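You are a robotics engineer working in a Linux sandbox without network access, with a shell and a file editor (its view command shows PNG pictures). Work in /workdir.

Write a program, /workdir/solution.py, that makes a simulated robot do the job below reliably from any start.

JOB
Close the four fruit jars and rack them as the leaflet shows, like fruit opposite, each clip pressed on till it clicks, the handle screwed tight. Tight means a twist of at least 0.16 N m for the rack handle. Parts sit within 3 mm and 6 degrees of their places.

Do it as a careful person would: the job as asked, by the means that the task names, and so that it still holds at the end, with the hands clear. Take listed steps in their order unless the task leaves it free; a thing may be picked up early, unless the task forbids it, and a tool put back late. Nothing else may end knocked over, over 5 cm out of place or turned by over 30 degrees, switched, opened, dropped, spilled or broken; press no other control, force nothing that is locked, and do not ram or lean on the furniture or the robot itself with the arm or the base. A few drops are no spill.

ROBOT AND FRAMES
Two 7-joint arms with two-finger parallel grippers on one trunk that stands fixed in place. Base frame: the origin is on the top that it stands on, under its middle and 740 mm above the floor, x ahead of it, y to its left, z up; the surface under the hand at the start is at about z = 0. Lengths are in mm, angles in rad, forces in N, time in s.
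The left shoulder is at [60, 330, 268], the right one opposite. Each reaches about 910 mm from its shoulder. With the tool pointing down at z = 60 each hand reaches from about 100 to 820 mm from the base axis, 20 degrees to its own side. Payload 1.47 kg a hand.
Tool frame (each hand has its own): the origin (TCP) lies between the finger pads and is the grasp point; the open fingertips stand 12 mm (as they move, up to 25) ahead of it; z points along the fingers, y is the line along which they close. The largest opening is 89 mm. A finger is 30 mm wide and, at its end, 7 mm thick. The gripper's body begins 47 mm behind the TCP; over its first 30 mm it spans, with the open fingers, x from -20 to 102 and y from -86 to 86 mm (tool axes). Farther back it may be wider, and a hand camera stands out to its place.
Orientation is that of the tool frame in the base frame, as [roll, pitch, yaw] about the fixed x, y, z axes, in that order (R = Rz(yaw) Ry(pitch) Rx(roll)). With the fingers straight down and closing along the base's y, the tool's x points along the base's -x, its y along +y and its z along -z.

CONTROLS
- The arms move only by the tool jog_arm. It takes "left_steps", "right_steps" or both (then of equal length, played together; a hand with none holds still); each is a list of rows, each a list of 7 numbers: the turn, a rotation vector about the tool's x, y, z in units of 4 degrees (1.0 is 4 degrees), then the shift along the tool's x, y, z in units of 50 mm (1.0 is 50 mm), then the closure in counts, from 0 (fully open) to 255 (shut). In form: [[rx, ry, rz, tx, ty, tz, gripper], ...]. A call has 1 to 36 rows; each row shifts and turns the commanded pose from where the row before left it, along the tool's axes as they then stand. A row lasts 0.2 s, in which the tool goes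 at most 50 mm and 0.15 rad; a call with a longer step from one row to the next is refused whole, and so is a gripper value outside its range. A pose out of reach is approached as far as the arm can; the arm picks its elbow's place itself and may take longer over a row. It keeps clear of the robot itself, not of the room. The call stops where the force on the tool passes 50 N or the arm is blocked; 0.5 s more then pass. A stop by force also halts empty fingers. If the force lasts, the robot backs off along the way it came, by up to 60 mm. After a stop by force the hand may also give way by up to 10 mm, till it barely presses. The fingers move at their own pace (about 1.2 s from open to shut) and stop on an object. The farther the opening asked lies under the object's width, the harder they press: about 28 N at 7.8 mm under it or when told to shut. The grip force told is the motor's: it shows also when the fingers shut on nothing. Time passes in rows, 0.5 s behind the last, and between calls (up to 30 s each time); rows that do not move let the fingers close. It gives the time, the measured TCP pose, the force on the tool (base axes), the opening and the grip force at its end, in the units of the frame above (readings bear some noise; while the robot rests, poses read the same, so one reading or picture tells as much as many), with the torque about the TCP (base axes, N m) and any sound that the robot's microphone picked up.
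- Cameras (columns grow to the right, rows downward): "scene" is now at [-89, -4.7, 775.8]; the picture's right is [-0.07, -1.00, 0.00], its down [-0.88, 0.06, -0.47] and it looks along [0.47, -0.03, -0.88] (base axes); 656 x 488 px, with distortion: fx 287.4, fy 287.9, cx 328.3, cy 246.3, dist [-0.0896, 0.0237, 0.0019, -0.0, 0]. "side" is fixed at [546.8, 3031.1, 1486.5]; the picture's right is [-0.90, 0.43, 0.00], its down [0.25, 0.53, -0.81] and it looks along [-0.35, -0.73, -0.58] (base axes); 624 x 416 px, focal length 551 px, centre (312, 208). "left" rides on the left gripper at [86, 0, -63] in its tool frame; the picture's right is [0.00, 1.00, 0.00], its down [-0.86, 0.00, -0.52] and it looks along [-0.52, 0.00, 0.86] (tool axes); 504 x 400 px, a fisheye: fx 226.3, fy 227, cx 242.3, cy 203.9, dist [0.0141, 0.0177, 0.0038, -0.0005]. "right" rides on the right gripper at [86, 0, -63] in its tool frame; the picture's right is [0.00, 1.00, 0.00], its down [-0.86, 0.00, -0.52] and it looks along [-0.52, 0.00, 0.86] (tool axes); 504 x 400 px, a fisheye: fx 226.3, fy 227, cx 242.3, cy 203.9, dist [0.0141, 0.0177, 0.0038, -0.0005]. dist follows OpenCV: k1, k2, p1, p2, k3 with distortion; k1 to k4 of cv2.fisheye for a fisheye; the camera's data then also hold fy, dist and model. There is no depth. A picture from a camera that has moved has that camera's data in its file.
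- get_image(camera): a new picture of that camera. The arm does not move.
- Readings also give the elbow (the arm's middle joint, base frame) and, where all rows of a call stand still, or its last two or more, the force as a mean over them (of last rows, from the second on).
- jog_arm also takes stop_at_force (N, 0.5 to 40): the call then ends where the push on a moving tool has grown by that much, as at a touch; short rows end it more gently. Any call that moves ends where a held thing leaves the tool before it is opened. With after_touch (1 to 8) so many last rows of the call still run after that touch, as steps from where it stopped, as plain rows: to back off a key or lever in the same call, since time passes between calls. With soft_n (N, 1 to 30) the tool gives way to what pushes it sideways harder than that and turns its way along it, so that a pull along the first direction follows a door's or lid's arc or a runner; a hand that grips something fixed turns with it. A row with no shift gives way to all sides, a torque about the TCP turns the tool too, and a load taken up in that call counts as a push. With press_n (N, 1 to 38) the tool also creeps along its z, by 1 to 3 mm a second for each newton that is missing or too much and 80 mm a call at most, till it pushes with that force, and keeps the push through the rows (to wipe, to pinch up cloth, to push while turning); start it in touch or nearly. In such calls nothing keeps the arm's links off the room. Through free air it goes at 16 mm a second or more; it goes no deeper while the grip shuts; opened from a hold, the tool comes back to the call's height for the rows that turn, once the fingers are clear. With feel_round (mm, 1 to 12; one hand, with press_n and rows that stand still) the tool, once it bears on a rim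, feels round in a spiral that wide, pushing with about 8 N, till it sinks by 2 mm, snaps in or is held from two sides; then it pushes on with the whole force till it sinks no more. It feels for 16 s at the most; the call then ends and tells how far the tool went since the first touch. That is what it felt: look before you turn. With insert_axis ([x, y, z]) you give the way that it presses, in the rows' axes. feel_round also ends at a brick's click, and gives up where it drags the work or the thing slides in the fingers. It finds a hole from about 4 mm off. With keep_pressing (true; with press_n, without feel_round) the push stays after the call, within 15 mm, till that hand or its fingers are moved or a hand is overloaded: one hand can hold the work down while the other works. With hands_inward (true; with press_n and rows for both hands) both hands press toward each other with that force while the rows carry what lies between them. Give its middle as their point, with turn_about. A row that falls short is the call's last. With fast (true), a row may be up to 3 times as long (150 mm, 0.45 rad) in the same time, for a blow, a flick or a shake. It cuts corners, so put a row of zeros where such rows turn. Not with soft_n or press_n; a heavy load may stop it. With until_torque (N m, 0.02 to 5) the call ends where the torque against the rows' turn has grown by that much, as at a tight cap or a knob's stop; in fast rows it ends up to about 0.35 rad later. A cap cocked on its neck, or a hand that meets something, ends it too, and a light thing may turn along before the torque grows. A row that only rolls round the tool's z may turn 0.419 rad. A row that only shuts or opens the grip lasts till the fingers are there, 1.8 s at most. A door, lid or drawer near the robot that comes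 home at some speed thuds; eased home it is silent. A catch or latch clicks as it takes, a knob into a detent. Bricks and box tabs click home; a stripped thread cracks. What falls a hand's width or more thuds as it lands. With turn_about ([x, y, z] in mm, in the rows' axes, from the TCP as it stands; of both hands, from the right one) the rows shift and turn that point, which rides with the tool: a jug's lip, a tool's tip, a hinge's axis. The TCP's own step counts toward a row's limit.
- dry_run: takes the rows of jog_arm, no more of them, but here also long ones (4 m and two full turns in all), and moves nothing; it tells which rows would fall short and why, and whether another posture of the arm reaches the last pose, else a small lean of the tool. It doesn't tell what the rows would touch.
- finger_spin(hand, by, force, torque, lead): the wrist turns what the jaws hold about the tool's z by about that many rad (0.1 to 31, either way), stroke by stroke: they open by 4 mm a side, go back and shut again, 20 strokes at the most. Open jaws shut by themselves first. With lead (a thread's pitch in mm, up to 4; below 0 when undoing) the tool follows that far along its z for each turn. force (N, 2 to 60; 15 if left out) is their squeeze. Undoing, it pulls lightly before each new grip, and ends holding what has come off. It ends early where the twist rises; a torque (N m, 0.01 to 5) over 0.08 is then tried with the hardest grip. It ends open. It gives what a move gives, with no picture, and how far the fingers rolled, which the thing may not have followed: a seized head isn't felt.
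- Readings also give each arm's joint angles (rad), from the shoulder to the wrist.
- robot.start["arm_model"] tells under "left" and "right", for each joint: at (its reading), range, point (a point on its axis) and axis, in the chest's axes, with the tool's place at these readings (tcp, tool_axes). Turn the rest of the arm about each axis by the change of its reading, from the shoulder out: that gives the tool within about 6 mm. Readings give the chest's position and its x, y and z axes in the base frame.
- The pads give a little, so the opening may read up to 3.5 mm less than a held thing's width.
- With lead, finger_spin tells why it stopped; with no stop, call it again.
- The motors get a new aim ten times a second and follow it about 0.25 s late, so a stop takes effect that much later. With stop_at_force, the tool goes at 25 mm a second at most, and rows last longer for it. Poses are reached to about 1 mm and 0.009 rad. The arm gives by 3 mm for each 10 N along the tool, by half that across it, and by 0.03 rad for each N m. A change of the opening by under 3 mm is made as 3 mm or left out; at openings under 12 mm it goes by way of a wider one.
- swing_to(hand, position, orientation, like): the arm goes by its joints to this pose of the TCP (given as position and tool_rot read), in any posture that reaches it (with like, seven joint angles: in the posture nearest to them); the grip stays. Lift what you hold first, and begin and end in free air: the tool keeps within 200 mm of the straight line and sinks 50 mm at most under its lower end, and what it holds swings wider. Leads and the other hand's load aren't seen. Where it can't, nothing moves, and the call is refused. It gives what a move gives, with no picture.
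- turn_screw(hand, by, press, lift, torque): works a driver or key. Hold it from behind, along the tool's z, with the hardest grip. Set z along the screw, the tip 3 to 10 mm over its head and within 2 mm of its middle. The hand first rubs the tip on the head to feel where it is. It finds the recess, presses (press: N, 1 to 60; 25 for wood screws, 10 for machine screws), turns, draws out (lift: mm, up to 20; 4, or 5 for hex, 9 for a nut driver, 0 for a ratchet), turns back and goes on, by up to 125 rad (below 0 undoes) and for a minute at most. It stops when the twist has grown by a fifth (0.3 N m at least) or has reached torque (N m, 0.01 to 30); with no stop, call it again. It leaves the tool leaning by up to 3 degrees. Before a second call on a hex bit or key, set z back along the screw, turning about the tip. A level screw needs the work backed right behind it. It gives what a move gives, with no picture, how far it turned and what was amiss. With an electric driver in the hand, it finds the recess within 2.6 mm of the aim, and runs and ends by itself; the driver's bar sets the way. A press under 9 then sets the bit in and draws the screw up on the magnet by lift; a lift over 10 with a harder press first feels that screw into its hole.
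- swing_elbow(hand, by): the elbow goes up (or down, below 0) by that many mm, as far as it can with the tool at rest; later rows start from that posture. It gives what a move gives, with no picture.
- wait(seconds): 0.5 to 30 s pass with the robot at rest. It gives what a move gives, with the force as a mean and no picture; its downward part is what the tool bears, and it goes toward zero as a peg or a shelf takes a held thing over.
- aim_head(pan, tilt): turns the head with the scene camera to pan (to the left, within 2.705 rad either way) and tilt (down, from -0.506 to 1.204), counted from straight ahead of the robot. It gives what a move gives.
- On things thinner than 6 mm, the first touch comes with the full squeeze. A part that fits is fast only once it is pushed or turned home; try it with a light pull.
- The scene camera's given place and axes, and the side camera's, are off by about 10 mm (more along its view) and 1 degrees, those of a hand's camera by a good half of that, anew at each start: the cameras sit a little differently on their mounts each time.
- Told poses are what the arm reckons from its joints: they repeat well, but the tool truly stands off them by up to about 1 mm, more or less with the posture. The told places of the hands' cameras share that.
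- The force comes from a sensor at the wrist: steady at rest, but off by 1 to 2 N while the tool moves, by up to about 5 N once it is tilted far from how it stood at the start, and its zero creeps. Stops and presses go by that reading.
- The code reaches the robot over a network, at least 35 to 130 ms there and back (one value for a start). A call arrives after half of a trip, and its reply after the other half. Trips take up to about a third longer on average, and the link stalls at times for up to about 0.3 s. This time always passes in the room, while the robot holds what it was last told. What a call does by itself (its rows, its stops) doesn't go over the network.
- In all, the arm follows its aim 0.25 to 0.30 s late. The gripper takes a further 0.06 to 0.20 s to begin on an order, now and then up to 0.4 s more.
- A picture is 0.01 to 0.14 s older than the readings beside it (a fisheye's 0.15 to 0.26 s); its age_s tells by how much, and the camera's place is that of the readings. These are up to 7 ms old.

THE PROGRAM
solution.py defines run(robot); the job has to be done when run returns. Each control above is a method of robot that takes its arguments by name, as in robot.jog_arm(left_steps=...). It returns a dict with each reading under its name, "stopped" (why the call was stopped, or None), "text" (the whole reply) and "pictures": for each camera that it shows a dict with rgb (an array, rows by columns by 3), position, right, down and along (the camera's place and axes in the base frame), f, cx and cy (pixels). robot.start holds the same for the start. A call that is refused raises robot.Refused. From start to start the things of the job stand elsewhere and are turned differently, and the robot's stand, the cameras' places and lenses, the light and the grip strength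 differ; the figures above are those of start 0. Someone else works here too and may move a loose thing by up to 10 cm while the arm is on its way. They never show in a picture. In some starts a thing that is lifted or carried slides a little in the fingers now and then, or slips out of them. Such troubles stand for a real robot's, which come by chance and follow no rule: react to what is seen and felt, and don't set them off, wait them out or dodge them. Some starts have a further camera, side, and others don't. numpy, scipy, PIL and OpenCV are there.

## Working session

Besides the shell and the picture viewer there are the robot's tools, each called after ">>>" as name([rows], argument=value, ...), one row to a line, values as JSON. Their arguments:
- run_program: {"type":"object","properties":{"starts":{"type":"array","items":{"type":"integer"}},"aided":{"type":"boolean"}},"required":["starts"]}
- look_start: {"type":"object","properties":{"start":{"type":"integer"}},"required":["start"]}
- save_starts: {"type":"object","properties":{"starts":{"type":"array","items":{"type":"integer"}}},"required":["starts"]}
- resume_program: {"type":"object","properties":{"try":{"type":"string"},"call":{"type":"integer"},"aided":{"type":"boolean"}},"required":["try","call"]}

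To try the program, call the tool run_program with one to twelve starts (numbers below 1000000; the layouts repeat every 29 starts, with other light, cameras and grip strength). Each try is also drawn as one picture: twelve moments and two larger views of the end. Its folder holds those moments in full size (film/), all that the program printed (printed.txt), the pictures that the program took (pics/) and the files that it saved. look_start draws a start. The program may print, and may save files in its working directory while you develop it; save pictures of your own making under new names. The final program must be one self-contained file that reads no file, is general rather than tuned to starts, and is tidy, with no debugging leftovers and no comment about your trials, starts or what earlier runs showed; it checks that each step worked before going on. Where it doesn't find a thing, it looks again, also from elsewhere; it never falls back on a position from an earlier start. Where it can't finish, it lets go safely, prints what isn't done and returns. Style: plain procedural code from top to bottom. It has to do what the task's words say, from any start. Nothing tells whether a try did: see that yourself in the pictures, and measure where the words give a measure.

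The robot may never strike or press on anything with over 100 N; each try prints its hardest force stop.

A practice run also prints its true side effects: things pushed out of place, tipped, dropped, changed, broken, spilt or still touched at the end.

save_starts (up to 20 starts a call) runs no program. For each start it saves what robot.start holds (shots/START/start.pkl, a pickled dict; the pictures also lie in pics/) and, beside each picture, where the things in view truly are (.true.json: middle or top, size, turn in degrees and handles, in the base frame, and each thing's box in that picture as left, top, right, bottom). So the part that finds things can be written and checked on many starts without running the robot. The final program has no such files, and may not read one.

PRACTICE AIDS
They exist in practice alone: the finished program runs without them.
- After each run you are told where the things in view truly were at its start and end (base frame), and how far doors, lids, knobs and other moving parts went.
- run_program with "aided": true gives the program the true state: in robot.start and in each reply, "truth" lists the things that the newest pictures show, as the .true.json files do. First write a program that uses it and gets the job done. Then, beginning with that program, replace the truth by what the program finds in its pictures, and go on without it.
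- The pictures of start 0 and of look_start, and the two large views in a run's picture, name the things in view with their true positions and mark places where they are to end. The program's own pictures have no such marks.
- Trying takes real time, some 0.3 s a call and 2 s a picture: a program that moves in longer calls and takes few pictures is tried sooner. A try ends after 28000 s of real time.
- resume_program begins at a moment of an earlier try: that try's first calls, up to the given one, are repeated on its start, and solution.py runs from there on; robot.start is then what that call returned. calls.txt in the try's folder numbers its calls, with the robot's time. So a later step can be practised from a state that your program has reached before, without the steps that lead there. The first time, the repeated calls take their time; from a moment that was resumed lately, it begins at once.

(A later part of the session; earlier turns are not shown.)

```bash
cd /workdir; cat src/p5_survey.py
```

```text
# ---------------------------------------------------------------- looking about

def other(hand):
    return HANDS[hand == "left"]


def park(hand):
    """Lean an arm back with its hand high up, turned outward as far as there is room, out of the other's way."""
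    rests = np.array([(outward, -1.1, 0, 1.5, 0, 1.6, 0) for outward in (0.9, 0.5, 0.25, 0)])
    roomy = travel_gaps(hand, rests).min(1) > 25
    rest = rests[roomy][0] if roomy.any() else rests[-1]
    p, r, _, _ = forward(hand, rest)
    travel(hand, rest, p[0], r[0])
    state[hand].update(rest=rest, parked=True)


def take_turn(hand):
    """Let this hand be the one that works; the other one rests."""
    if not state[other(hand)]["parked"]:
        park(other(hand))
    state["working"], state[hand]["parked"] = hand, False


def hand_near(place):
    """The hand to look at a place with: the working one, unless the other is much nearer."""
    hand = state["working"]
    far = {side: apart(place, state[side]["arm"]["points"][0]) for side in HANDS}
    return other(hand) if far[hand] > max(600, far[other(hand)]) and state[other(hand)]["mount"].any() else hand


def about(yaw, spread, cost=0.0):
    return [(yaw + change, cost + abs(change) / 40) for change in range(-spread, spread + 1, 20)]


def look_at(hand, target, distance, yaws, tilts=(10, 0, 20)):
    """A view of the target from about that far, in a list; empty where the arm can't get there."""
    take_turn(hand)
    options = []
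    for yaw, yaw_cost in yaws:
        for rank, tilt in enumerate(tilts):
            r = turn(UP, yaw) @ DOWN @ turn((0, 1, 0), tilt)
            options.append({"p": np.array(target) - r @ (distance * SIGHT_LINE + CAMERA_AT), "r": r, "back": 0 * UP,
                            "opening": reading(hand, "grip_width"), "cost": yaw_cost + 0.7 * rank})
    try:
        hover_at(hand, rank_poses(hand, options, least=12), "a viewpoint")
    except Trouble:
        return []
    return [take_view(hand)]


def look_round(hand, target, distance):
    """Views of a place from three sides."""
    return [blank_leaflets(view) for yaw in (180, 60, -60)
            for view in look_at(hand, target + 30 * heading(yaw), distance, about(yaw, 40), (10, 0, 20, -20, -35))]


def overview(thorough=False):
    """Views of the bench from above everything on it, each hand taking its own half."""
    far = 130 - world["bench"]["edge"]
    spots = {"left": [(240, 420), (430, 400), (430, 130), (230, 130)],
             "right": [(200, far), (500, far), (430, -130), (230, -130)]}
    if thorough:
        spots["left"] += [(100, 160), (520, 250)]
        spots["right"] += [(100, -160), (60, far), (350, -330), (600, far)]
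    views = []
    for hand in HANDS:
        grip(hand, OPEN)
        for x, y in spots[hand]:
            views += look_at(hand, (x, y, 0), 440, about(180, 60) + about(0, 60, 0.5))
    return views


def calibrate(hand):
    """Look at the empty rack from all round, and so learn how the hand's camera sits."""
    rack, views = world["rack"], []
    for yaw, aside, distance, tilts in ((180, 60, 230, (10, 20)), (110, -70, 260, (0, 10)), (30, 0, 200, (20, 10)),
                                        (-50, 70, 260, (0, 10)), (-120, -50, 220, (20, 10))):
        views += look_at(hand, rack["at"] + aside * heading(yaw + 90), distance, about(yaw, 40), tilts + (-20, -35))
    if not views:
        raise Trouble("the rack is out of this hand's sight")
    found, _ = fit_holes(views[0], (*rack["at"][:2], 0), (25, 25, 45))
    for _ in range(2):
        state[hand]["mount"], found, misfit = fit_mount(views, found)
    if misfit > 0.6:
        state[hand]["mount"] = np.zeros(6)
        raise Trouble("the views of the rack don't agree")
    rack.update(at=at_height(found, 0), yaw=found[2])
    return views


# ---------------------------------------------------------------- keeping track of the parts

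def parts_of(kind):
    return [part for part in world["parts"] if part["kind"] == kind]


def forget(*parts):
    world["parts"] = [known for known in world["parts"] if not any(known is part for part in parts)]


def still_needed(kind):
    return (2 if kind in JARS else 4) - sum(stack.count(kind) for stack in world["rack"]["stacks"])


def in_rack(part):
    return any(apart(part["at"], socket) < 35 and stack for socket, stack in zip(sockets(), world["rack"]["stacks"]))


def find_rounds(views, kind):
    """The loose round parts of a kind that the views show, the clearest first."""
    found = []
    for place, _ in spot_round(views, kind)[:9]:
        part = fit_round(views, kind, at_height(place, 0), 8)
        raised = fit_round(views, kind, at_height(place, 15), 8, 9)
        if raised["score"] > part["score"] + (0 if kind == "ring" else 0.1):
            part = raised
        if part["score"] > 0.25 and not in_rack(part) and all(apart(part["at"], f["at"]) > 30 for f in found):
            found.append(part)
    found.sort(key=lambda part: -part["score"])
    if kind in JARS and sum(part["score"] > 0.4 for part in found) < still_needed(kind):
        for jar in [jar for jar in spot_fallen_jars(views) if jar["kind"] == kind][:1]:
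            found = [jar] + [part for part in found if apart(part["at"], jar["at"]) > 50]
    return found[:still_needed(kind)]


def take_stock(views):
    """Work out anew from views of the whole bench where the loose parts, bar the clips, and the clutter are."""
    views = [blank_leaflets(view) for view in views]
    forget(*(part for kind in (*MARKS, "handle") for part in parts_of(kind)))
    for kind in MARKS:
        world["parts"] += find_rounds(views, kind)
    found = [spot_handle(views)] + ([] if parts_of("board") else [fit_board(views, parts_of("ring"))])
    world["parts"] += [part for part in found if part]
    map_clutter(views, 0)
    for place in spot_blue(views)[:2]:
        if not parts_of("handle"):
            search_near("handle", place)


def see_rack(views, reach):
    """Refit the rack's pose near where it was; tells whether the views show it there."""
    rack = world["rack"]
    plate = rim_score(views, "plate", rack["at"])
    centre, clear = best_fit(plate, rack["at"], (reach, reach, 0), (2, 2, 2), 1)
    if clear < 0.2:
        return False
    empty = [hole for k, stack in enumerate(rack["stacks"]) if not stack for hole in HOLES[5 * k:5 * k + 5]]
    holes = [hole_score(view, np.array(empty)) for view in views if empty]
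    tops = [(k, stack[:3][-1]) for k, stack in enumerate(rack["stacks"]) if stack]
    rims = [(at_height(SOCKETS[k], SEATS[kind])[None], rim_score(views, kind, at_height(sockets()[k], SEATS[kind])))
            for k, kind in tops]

    def score(poses):
        return (plate(poses * (1, 1, 0)) + sum(fit(poses) for fit in holes) * len(empty) / 10 / len(views)
                + sum(fit(laid_out(seat, poses)[:, 0]) for seat, fit in rims) / 4)

    best, _ = best_fit(score, (*centre[:2], rack["yaw"]), (2, 2, 2 * reach), (1, 1, 2))
    before = np.array([*rack["at"][:2], rack["yaw"]])
    if np.abs(best - before).max() < 3:
        best = (best + before) / 2
    rack.update(at=at_height(best, 0), yaw=best[2])
    return True


def find_rack(views):
    """Put the rack where these views show it, wherever that is."""
    place = spot_rack(views)
    if place is None:
        raise Trouble("the rack doesn't show")
    world["rack"]["at"] = at_height(place, 0)


def survey():
    """Map the room, find the rack, learn how the cameras sit, and find the parts."""
    views = overview()
    map_room(views)
    find_rack(views)
    map_clutter([blank_leaflets({**view, "colour": view["colour"].copy()}) for view in views], 1)
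    calibrate("right")
    take_turn("left")
    try:
        calibrate("left")
    except Trouble as trouble:
        print(f"Going on without the left hand: {trouble}.")
    map_room(views)
    take_stock(views)
    search_for("clip", False)


def survey_clips(xs, ys, lifts):
    """Look closely at a stretch of the bench for the clips, which hardly show from afar."""
    views = []
    for row, y in enumerate(np.linspace(*ys, int((ys[1] - ys[0]) / 190) + 2)):
        for x in np.linspace(*xs, int((xs[1] - xs[0]) / 200) + 2)[::(-1) ** row]:
            if on_bench(np.array([x, y, 0]), -40):
                views += look_at("right" if y < 150 else "left", (x, y, 0), 230, [(a, 0) for a in range(0, 360, 30)])
    note_clips([blank_leaflets(view) for view in views], (xs[0] - 170, xs[1] + 170), (ys[0] - 120, ys[1] + 150), lifts)


def note_clips(views, xs, ys, lifts):
    """Add the clips that the views show within these bounds to the known parts."""
    for clip in spot_clips(views, xs, ys, lifts):
        known = [apart(clip_middle(clip), clip_middle(part)) < 30 for part in parts_of("clip")]
        if clip["score"] > 0.34 and not any(known) and len(known) < still_needed("clip"):
            world["parts"].append(clip)
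    clear_clutter(parts_of("clip"))


def search_for(kind, thorough):
    """Look for loose parts of a kind where none is known."""
    if kind != "clip":
        views = overview(thorough)
        if not see_rack(best_views(views, world["rack"]["at"], 3), 10):
            find_rack(views)
        take_stock(views)
        return
    survey_clips((170, 540), (90 - world["bench"]["edge"], -100), (0, 8, 16) if thorough else (0,))
    if thorough:
        survey_clips((170, 500), (80, 400), (0,))


def search_near(kind, place):
    """Look round a place for a part that is no longer where it was."""
    views = look_round(hand_near(place), at_height(place, 0), 240 if kind == "clip" else 330)
    if views and kind == "clip":
        note_clips(views, (place[0] - 170, place[0] + 170), (place[1] - 170, place[1] + 170), (0, 8, 16))
    elif views:
        found = [spot_handle(views)] if kind == "handle" else find_rounds(views, kind)
        for part in found:
            if part and apart(part["at"], place) < 250 and all(
                    apart(part["at"], known["at"]) > 30 for known in parts_of(kind)):
                world["parts"].append(part)
                clear_clutter([part])
```

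```bash
cd /workdir; cat src/p4_parts.py
```

```text
# ---------------------------------------------------------------- round parts

def greenness(view):
    return view["colour"][..., 1] / -0.2


def paleness(view):
    return view["colour"][..., 2] / -0.2


def lid_green(view):
    return np.minimum(ramp(view["colour"][..., 1], -0.18, -0.28), ramp(view["colour"][..., 2], -0.6, -0.5))


def cherry_red(view):
    return np.minimum(ramp(view["colour"][..., 1], 0.1, 0.4), ramp(view["colour"][..., 2], -0.02, -0.15))


def plum_yellow(view):
    return np.minimum(ramp(view["colour"][..., 2], 0.15, 0.45), ramp(view["colour"][..., 1], 0.35, 0.2))


def ring_orange(view):
    return np.minimum(ramp(view["colour"][..., 1], 0.12, 0.5), ramp(view["colour"][..., 2], -0.2, -0.08))


def bar_blue(view):
    red, yellow = view["colour"][..., 1], view["colour"][..., 2]
    return np.minimum(ramp(yellow, -0.42, -0.62), ramp(red, -0.18, -0.3))


# Per kind: the colour that gives it away, the height of that, the radii it fills and those it leaves bare.
MARKS = {"cherry": (cherry_red, 62, (0, 17), (33, 46)), "plum": (plum_yellow, 62, (0, 17), (33, 46)),
         "lid": (lid_green, 10, (0, 25), (34, 44)), "ring": (ring_orange, 19, (23, 28), (0, 17))}
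# Per kind, its round edges: a colour, whether that lies inside (1) or outside (-1), a weight, and the circles
# (radius, height) of which the edge is the outline (1) or the gap that they leave (-1).
FLANGE = (greenness, 1, 0.4, 1, [(29, 55), (29, 60), (22, 70)])
MOUTH = [(19.5, 60.5), (19.5, 70)]
RIMS = {"cherry": [FLANGE, (cherry_red, 1, 0.6, -1, MOUTH)],
        "plum": [FLANGE, (plum_yellow, 1, 0.6, -1, MOUTH)],
        "lid": [(greenness, 1, 1.0, 1, [(28.2, 12.7)])],
        "lid on ring": [(greenness, 1, 0.55, 1, [(28.2, 12.7)]), (greenness, 1, 0.45, -1, [(24.5, -0.7), (24.5, 2.2)])],
        "ring": [(ring_orange, 1, 0.5, 1, [(28.8, 1), (28.8, 4)]), (ring_orange, -1, 0.5, -1, [(23.5, 1), (23.5, 4)])],
        "plate": [(paleness, 1, 1.0, 1, [(97, 0), (97, 5)])],
        "foot": [(paleness, 1, 1.0, 1, [(10.5, 12.5)])]}


def spot_round(views, kind):
    """Rough places of the loose parts of a kind, with scores, the likeliest first."""
    colour, height, filled, bare = MARKS[kind]
    grid = bench_grid((-60, 760), (-850, 700), 3, height)
    image = mosaic(views, colour, grid)
    score = (disc_mean(image, 3, *filled) - disc_mean(image, 3, *bare)) * on_bench(grid, 5)
    return peaks(score, grid, 0.2, 30)


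def rim_score(views, kind, centre):
    """A function that tells how well a part's round edges fit the views for rows of (x, y, z)."""
    normals, probes = circle(1, 0, 60), []
    for view in views:
        for colour, inside, weight, outline, circles in RIMS["lid on ring" if kind == "lid" and centre[2] > 60 else kind]:
            radii, heights = np.array(circles, float).T
            eye = camera_pose(view)[0] - centre - heights.mean() * UP
            chosen = (outline * (radii - np.outer((normals @ eye - radii.mean()) / eye[2], heights))).argmax(1)
            edge = normals * radii[chosen, None] + heights[chosen, None] * UP
            blur = np.linalg.norm(eye) / 230
            sides = [np.concatenate([edge + normals * sign * k * blur for k in (1.0, 2.2)]) for sign in (-inside, inside)]
            probes.append((view, colour(view), *sides, weight / len(views)))

    def score(places):
        return sum(weight * mean_seen(np.clip(sample(view, places[:, None] + inner, image)
                                              - sample(view, places[:, None] + outer, image), -0.3, 1))
                   for view, image, inner, outer, weight in probes)

    return score


def best_views(views, centre, count):
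    """The views that show what lies about a point best: from near by and with little in the way."""
    hidden = [np.isnan(sample(view, centre + circle(25, 0, 12))[:, 0]).mean() for view in views]
    costs = [np.linalg.norm(view["place"] - centre) * (1 + 2 * share) for view, share in zip(views, hidden)]
    return [views[i] for i in np.argsort(costs) if hidden[i] < 0.7][:count]


def fit_round(views, kind, start, reach, rise=0):
    """A round part with the middle of its underside within reach of start, and a score for the fit."""
    views = best_views(views, start + 55 * UP * (kind in JARS), 3) or views[:1]
    at, score = best_fit(rim_score(views, kind, start), start, (reach, reach, rise), (1.5, 1.5, 3))
    return {"kind": kind, "at": at, "score": score}


def lies_on_jar(views, kind, at):
    """Whether the views show a ring or a lid on the jar whose seat is at."""
    if kind == "ring":
        return fit_round(views, kind, at, 6)["score"] > 0.4
    middle = at + np.concatenate([circle(radius, 6, 12) for radius in (4, 9, 13)])
    green = np.concatenate([sample(view, middle, greenness(view)) for view in views])
    return (green > 0.7).sum() > 0.4 * np.isfinite(green).sum()


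def arches(radius, xs, span):
    """Points on top of a jar that lies along x with its flange at x = 0, up to span degrees from its crest."""
    return np.array([(x, 0, 28) + radius * heading(90 + angle)[[2, 0, 1]]
                     for x in xs for angle in range(-span, span + 1, 15)])


def fit_fallen_jar(views, start, reach, spread):
    """A jar on its side near the pose start (its flange's x and y, its mouth's bearing), as a part with a score."""
    views = best_views(views, at_height(start, 30), 3) or views[:1]
    glass = np.r_[arches(28, (-1, 2), 75), arches(22, (6, 9), 45)]
    beside = np.r_[arches(26, (-6, -8, -16), 45), [(x, y, 28) for x in (-2, 0, 2) for y in (-35, -33, 33, 35)],
                   arches(24, (26,), 60)]
    body = arches(24, (-15, -25, -35, -45), 45)
    images = [(view, np.clip(greenness(view), 0, 1), ramp(np.linalg.norm(view["colour"][..., 1:], axis=-1), 0.08, 0.2))
              for view in views]

    def score(poses):
        seen = lambda view, points, image: mean_seen(sample(view, laid_out(points, poses), image))
        return sum(seen(view, glass, green) - seen(view, beside, green) + 0.4 * (seen(view, body, strange) - 1)
                   for view, green, strange in images) / len(views)

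    best, fit = best_fit(score, start, (reach, reach, spread), (3, 3, 10))
    yellow = np.concatenate([sample(view, laid_out(body, best[None])[0])[:, 2] for view in views])
    return {"kind": JARS[int((yellow > 0.05).mean() > 0.15)], "at": at_height(best, 0), "yaw": best[2],
            "standing": False, "score": fit}


def spot_fallen_jars(views):
    """The jars that lie on their sides, the clearest first."""
    grid = bench_grid((-60, 760), (-850, 700), 3, 46)
    glass = disc_mean(mosaic(views, greenness, grid), 3, 0, 9)
    places = [place for place, _ in peaks(glass * on_bench(grid), grid, 0.4, 21)
              if all(apart(place, part["at"]) > (100 if part["kind"] == "rack" else 36) for part in world["parts"])]
    jars = [fit_fallen_jar(views, at_height(place, 0), 15, 180) for place in places[:25]]
    upright = lambda jar: fit_round(views, jar["kind"], jar["at"] - 18 * heading(jar["yaw"]), 15)["score"] > 0.4
    return sorted((jar for jar in jars if jar["score"] > 0.5 and not upright(jar)), key=lambda jar: -jar["score"])


# ---------------------------------------------------------------- straight edges: the clips and the board

LIGHT_AND_WARMTH = np.array([(1, 0), (0, 0.5), (0, 1)], np.float32)


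def edge_field(views, grid):
    """Per grid cell, how clearly edges run there in the views, with their doubled angle, as a complex number."""
    step = grid[1, 0, 0] - grid[0, 0, 0]
    total, weights = np.zeros(grid.shape[:2], np.complex64), np.zeros(grid.shape[:2], np.float32)
    for view in views:
        offset = camera_pose(view)[0] - grid
        distance = np.linalg.norm(offset, axis=-1)
        image = cv2.GaussianBlur(sample(view, grid) @ LIGHT_AND_WARMTH, (0, 0), 0.5 / step)
        slope = (cv2.Sobel(image, -1, 0, 1) + 1j * cv2.Sobel(image, -1, 1, 0)) / (8 * step)
        size = np.linalg.norm(slope, axis=-1) + 1e-6
        weight = np.isfinite(size) * np.minimum(230 / distance, 1.2) ** 3 * (offset[..., 2] / distance) ** 2
        total += weight * np.nan_to_num((slope ** 2).sum(-1) * (1 / (size * (size + 0.03))))
        weights += weight
    return ndimage.gaussian_filter(total / np.maximum(weights, 0.4), 0.7 / step)


def strokes(corners, z, mirrored=True):
    """A bent line as strokes: their points about 2 mm apart, and the doubled angle of their normal."""
    result = []
    for side in (1, -1) if mirrored else (1,):
        line = np.array([(side * x, y, z) for x, y in corners], float)
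        for a, b in zip(line, line[1:]):
            count = max(int(apart(a, b) / 2), 2)
            result.append((a + (np.arange(count)[:, None] + 0.5) / count * (b - a),
                           -np.exp(2j * np.radians(bearing(b - a)))))
    return result


# A clip's own frame: its length along x. Lying, its hump points along y from the top plate at y = 0.
CLIP_LYING = strokes([(0, 13), (6.7, 12.5), (6.7, 0), (29.5, 0), (29.8, -26)], 16)
CLIP_STANDING = (strokes([(7, 8), (29.5, 8), (29.5, -8), (7, -8)], 29)
                 + strokes([(0, 8), (6.7, 8), (6.7, -8), (0, -8)], 41.5))
BOARD_EDGE = strokes([(85, 92), (85, -128), (0, -128)], 8) + strokes([(20, 92), (85, 92)], 8)


def stroke_score(views, model, centre, reach, step, lift=0):
    """A function that tells how well the strokes fit the views for rows of (x, y, yaw)."""
    xs, ys = (centre[0] - reach, centre[0] + reach), (centre[1] - reach, centre[1] + reach)
    fields = {z: edge_field(views, bench_grid(xs, ys, step, z + lift)) for z in {p[0, 2] for p, _ in model}}
    lengths = np.sqrt([len(points) for points, _ in model])

    def score(poses):
        fits = []
        for points, normal in model:
            cells = (laid_out(points, poses)[..., :2] - (xs[0], ys[0])) / step
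            edges = ndimage.map_coordinates(fields[points[0, 2]], cells.transpose(2, 0, 1), order=1).mean(1)
            fits.append((edges * np.conj(normal * np.exp(2j * np.radians(poses[:, 2])))).real)
        fits = np.array(fits)
        mean = lengths @ fits / lengths.sum()
        return 0.4 * mean + 0.6 * lengths @ np.minimum(fits, mean) / lengths.sum()

    return score


def spot_strokes(views, model, grid, yaws):
    """Poses (x, y, yaw) at which the strokes may lie in the grid, the likeliest first."""
    step = grid[1, 0, 0] - grid[0, 0, 0]
    heights = {points[0, 2] for points, _ in model}
    fields = {z: edge_field(views, grid + z * UP) for z in heights}
    half, scores = int(45 / step), []
    for yaw in yaws:
        score = 0
        for z in heights:
            kernel = np.zeros((2 * half + 1, 2 * half + 1), np.complex64)
            for points, normal in model:
                cells = np.round(points @ turn(UP, yaw).T / step).astype(int) + half
                if points[0, 2] == z:
                    np.add.at(kernel, (cells[:, 0], cells[:, 1]), normal * np.exp(2j * np.radians(yaw)))
            score += sum(cv2.filter2D(part(fields[z]).copy(), -1, part(kernel).copy()) for part in (np.real, np.imag))
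        scores.append(score / sum(len(points) for points, _ in model))
    best = np.max(scores, 0) * on_bench(grid, -15) * (np.linalg.norm(grid - world["rack"]["at"], axis=-1) > 100)
    cells = np.dstack([grid[..., :2], np.array(yaws)[np.argmax(scores, 0)]])
    return [cell for cell, _ in peaks(best, cells, 0.08, 10)]


def fit_clip(views, start, standing, reach, lift=0):
    """A clip near the pose start (x, y, yaw) and that far above the bench, as a part with a score."""
    near = best_views(views, at_height(start, lift + 16), 4) or views[:1]
    score = stroke_score(near, CLIP_STANDING if standing else CLIP_LYING, start, 50 + reach, 0.6, lift)
    best, fit = best_fit(score, start, (reach, reach, 2 * reach), (1.5, 1.5, 3))
    return {"kind": "clip", "at": at_height(best, lift), "yaw": best[2], "standing": standing, "score": fit}


def clip_middle(clip):
    return clip["at"] - (0 if clip["standing"] else 7.5) * heading(clip["yaw"] + 90)


def spot_clips(views, xs, ys, lifts):
    """The clips that lie or stand within these bounds and at these heights, the clearest first."""
    found = []
    for lift in lifts:
        for standing, model, yaws in ((False, CLIP_LYING, range(0, 360, 6)), (True, CLIP_STANDING, range(0, 180, 6))):
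            starts = spot_strokes(views, model, bench_grid(xs, ys, 1.5, lift), yaws)
            found += [fit_clip(views, start, standing, 3.1, lift) for start in starts[:16]]
    clips = []
    for clip in sorted(found, key=lambda clip: -clip["score"]):
        if all(apart(clip_middle(clip), clip_middle(known)) > 30 for known in clips):
            clips.append(clip)
    return clips


def fit_board(views, rings):
    """The board that four rings lie on in a square, as a part; None where they don't."""
    places = np.array([ring["at"] for ring in rings])
    if len(places) != 4 or np.ptp(np.linalg.norm(places - places.mean(0), axis=1)) > 15:
        return None
    middle = places.mean(0)
    yaw = np.degrees(np.angle(-(((places - middle) @ (1, 1j, 0)) ** 4).sum())) / 4
    score = stroke_score(views, BOARD_EDGE, middle, 175, 1.5)
    fits = [best_fit(score, (*middle[:2], yaw + quarter), (4, 4, 0), (2, 2, 2), 1) for quarter in range(0, 360, 90)]
    best, _ = max(fits, key=lambda fit: fit[1])
    return {"kind": "board", "at": at_height(best, 0), "yaw": best[2]}


# ---------------------------------------------------------------- the handle

def blue_blob(view, near, reach):
    """The blue bar in the level plane through near: its middle there and its bearing, or None."""
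    grid = bench_grid((near[0] - reach, near[0] + reach), (near[1] - reach, near[1] + reach), 0.7, near[2])
    blue = sample(view, grid, bar_blue(view))
    labels, count = ndimage.label(ndimage.binary_closing(blue > 0.4, iterations=3))
    if not count:
        return None
    blob = ndimage.binary_fill_holes(labels == np.bincount(labels.ravel())[1:].argmax() + 1)
    fringe = ndimage.binary_dilation(blob, iterations=2)
    cut = np.isnan(blue[fringe]).sum() > 25 or fringe.sum() > fringe[1:-1, 1:-1].sum()
    if cut or not 650 < blob.sum() * 0.49 < 2300:
        return None
    return grid[blob].mean(0), bearing(np.linalg.eigh(np.cov(grid[blob][:, :2].T))[1][:, 1])


def spot_blue(views):
    """Points at which the handle's bar may be, the likeliest first."""
    found = []
    for height in (10, 25, 60, 100, HANDLE_LENGTH):
        grid = bench_grid((-60, 760), (-850, 700), 3, height)
        blue = mean_seen(np.array([sample(view, grid, bar_blue(view)) for view in views]), 0, 2 / len(views))
        found += peaks(disc_mean(blue, 3, 0, 20) * on_bench(grid, -25), grid, 0.15, 40)[:2]
    return [place for place, _ in sorted(found, key=lambda peak: -peak[1])]


def spot_handle(views):
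    """The handle as a part, whether it lies or stands; None if the views don't show it."""
    for place in spot_blue(views):
        handle = fit_handle(views, place)
        if handle and handle["score"] > 0.12:
            return handle
    return None


def fit_handle(views, near):
    """The handle with its bar near that point, as a part; None unless two views show the bar."""
    blobs = [(view, blue_blob(view, near, 70)) for view in views]
    blobs = [(view, camera_pose(view)[0], *blob) for view, blob in blobs if blob]
    blobs = sorted(blobs, key=lambda blob: np.linalg.norm(blob[1] - near))[:4]
    if len(blobs) < 2:
        return None
    across = [(np.eye(3) - np.outer(unit(p - eye), unit(p - eye))) / np.sum((p - eye) ** 2) for _, eye, p, _ in blobs]
    steady = np.diag([0, 0, 2e-8])
    bar = np.linalg.solve(sum(across) + steady, sum(a @ blob[1] for a, blob in zip(across, blobs)) + steady @ near)
    handle = {"kind": "handle", "at": bar, "yaw": blobs[0][3], "standing": bar[2] > HANDLE_LENGTH - 10, "score": 1.0}
    if handle["standing"]:
        return {**handle, "at": at_height(bar, HANDLE_LENGTH), "stem": -UP}
    lengths = np.arange(14, HANDLE_LENGTH - 1, 2.5)
    radii = np.where(lengths > HANDLE_LENGTH - 14, 10.5, 5)[:, None]

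    def score(angles):
        yaw, pitch = np.radians(angles.T)
        stems = np.c_[np.cos(yaw) * np.cos(pitch), np.sin(yaw) * np.cos(pitch), np.sin(pitch)][:, None]
        line, total = bar + lengths[:, None] * stems, 0
        for view, eye, _, _ in blobs:
            sides, pale = unit(np.cross(stems, eye - line)), paleness(view)
            for sign in (-1, 1):
                inner, outer = (sample(view, line + sign * sides * (radii + k), pale) for k in (-1.6, 1.6))
                total += mean_seen(np.clip(inner - outer, -0.5, 1))
        return total / (2 * len(blobs)) - (line[:, -1, 2] < 5)

    fits = [best_fit(score, (handle["yaw"] + side, 0), (12, 30), (1.5, 1.5)) for side in (-90, 90)]
    (yaw, pitch), fit = max(fits, key=lambda fit: fit[1])
    return {**handle, "stem": heading(yaw) * np.cos(np.radians(pitch)) + UP * np.sin(np.radians(pitch)), "score": fit}


# ---------------------------------------------------------------- what is in the way

def posts_of(part):
    """Upright cylinders (x, y, radius, top) that hold a part."""
    kind, (x, y, z) = part["kind"], part["at"]
    if kind == "rack":
        return [(x, y, 97, 19), (x, y, 11, STUD_TOP)] + [
            (*socket[:2], 29, SEATS[stack[-1]] + HEIGHTS[stack[-1]])
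            for socket, stack in zip(sockets(), part["stacks"]) if stack]
    if kind == "board":
        return [(*(part["at"] + 96 * heading(part["yaw"] - 90))[:2], 5, 22)]
    if kind == "clip":
        model = CLIP_STANDING if part["standing"] else CLIP_LYING
        points = np.concatenate([points[::2] for points, _ in model]) @ turn(UP, part["yaw"]).T + part["at"]
        return [(px, py, 2.5, top) for px, py, top in points]
    if kind == "handle":
        bar = [(part["at"] + k * heading(part["yaw"]), 10) for k in range(-21, 22, 7)]
        stem = [(part["at"] + k * part["stem"], 6 if k < 120 else 12) for k in range(14, 130, 7)]
        return [(p[0], p[1], radius, p[2] + radius) for p, radius in bar + stem]
    if not part.get("standing", True):
        middles = np.array([(along, side, 0) for along in (-45, -23, -1) for side in (-15, 15)])
        return [(px, py, 16, 58) for px, py, _ in part["at"] + middles @ turn(UP, part["yaw"]).T]
    return [(x, y, 29, z + HEIGHTS[kind])]


def solids_of(part):
    """The board and its rails as boxes, each the rows (normal, offset) of its faces."""
    if part["kind"] != "board":
        return []
    normals = np.array([heading(part["yaw"] + quarter) for quarter in range(0, 360, 90)] + [UP])
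    boxes = [(85, 92, 85, 128, 8)] + [(76, y + 4, 76, 4 - y, 16) for y in (-61, -29, 29, 61)]
    return [np.c_[normals, normals @ part["at"] + box] for box in boxes]


def bare_wood(view):
    """1 where a view shows the plain bench, 0 where it shows anything else."""
    light, red, yellow = cv2.split(cv2.GaussianBlur(np.nan_to_num(view["colour"]), (0, 0), 1.0))
    slope = np.hypot(cv2.Sobel(light, -1, 1, 0), cv2.Sobel(light, -1, 0, 1)) / 8
    thing = ((np.abs(red - 0.015) > 0.145) | (np.abs(yellow - 0.035) > 0.185) | (slope > 0.05)).astype(np.uint8)
    thing = cv2.morphologyEx(thing, cv2.MORPH_CLOSE, cv2.getStructuringElement(cv2.MORPH_ELLIPSE, (11, 11)))
    blank = cv2.dilate(np.isnan(view["colour"][..., 0]).astype(np.uint8), np.ones((9, 9))) > 0
    return np.where(blank, np.nan, 1 - thing).astype(np.float32)


def map_clutter(views, slack):
    """Carve out of the space over the bench all that some view sees through; the rest is clutter."""
    grid = bench_grid(*CLUTTER_AREA, CELL)
    corner, heights = grid[0, 0, :2], np.arange(CELL / 2, 290, CELL)
    bare, hidden = (np.zeros((len(heights), *grid.shape[:2]), np.float32) for _ in range(2))
    posts = np.concatenate([FIXED_POSTS] + [posts_of(part) for part in world["parts"]])
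    for view in views:
        eye = camera_pose(view)[0]
        image = sample(view, grid, bare_wood(view))
        image[ndimage.binary_dilation(image < 0.7, np.ones((2 * slack + 1,) * 2))] = 0
        known = ~on_bench(grid, 8) | (np.linalg.norm(grid - eye, axis=-1) > 1.9 * eye[2])
        for x, y, radius, top in posts:
            for scale in eye[2] / (eye[2] - np.linspace(0, min(top, eye[2] - 60), int(top / 20) + 2)):
                middle = eye[:2] + ((x, y) - eye[:2]) * scale
                known |= np.linalg.norm(grid[..., :2] - middle, axis=-1) < radius * scale + 8 + 2 * CELL * slack
        for planes in [planes for part in world["parts"] for planes in solids_of(part)]:
            known |= (grid @ planes[:4, :3].T - planes[:4, 3]).max(-1) < 14 + 2 * CELL * slack
        image[known & ~(image > 0.7)] = np.nan
        for level, z in enumerate(heights[heights < eye[2] - 40]):
            scale = eye[2] / (eye[2] - z)
            row, column = (corner - eye[:2]) * (scale - 1) / CELL
            seen = cv2.warpAffine(image, np.array([[scale, 0, column], [0, scale, row]]), image.shape[::-1],
                                  flags=cv2.INTER_NEAREST | cv2.WARP_INVERSE_MAP, borderValue=np.nan)
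            bare[level] += seen > 0.7
            hidden[level] += seen <= 0.7
    solid = (hidden >= 3) & (bare <= 0.15 * hidden) & on_bench(grid, 8)
    labels, _ = ndimage.label(ndimage.binary_dilation(solid), np.ones((3, 3, 3)))
    solid &= np.isin(labels, np.flatnonzero(np.bincount(labels[0].ravel()) >= 25))
    world["heights"] = (solid * (heights[:, None, None] + CELL / 2)).max(0)
    clear_clutter([])


def clear_clutter(parts):
    """Drop low clutter that has turned out to be these parts, and work out the distances to the rest."""
    grid, heights = bench_grid(*CLUTTER_AREA, CELL), world["heights"]
    for part in parts:
        for x, y, radius, top in posts_of(part):
            heights[(np.linalg.norm(grid[..., :2] - (x, y), axis=-1) < radius + 28) & (heights < top + 70)] = 0
    free = np.arange(0, 360, CELL) > heights[..., None] - 1e-3
    free[0, 0, 0] = False
    world["clutter"] = (ndimage.distance_transform_edt(free) * CELL - CELL / 2).astype(np.float32)
```

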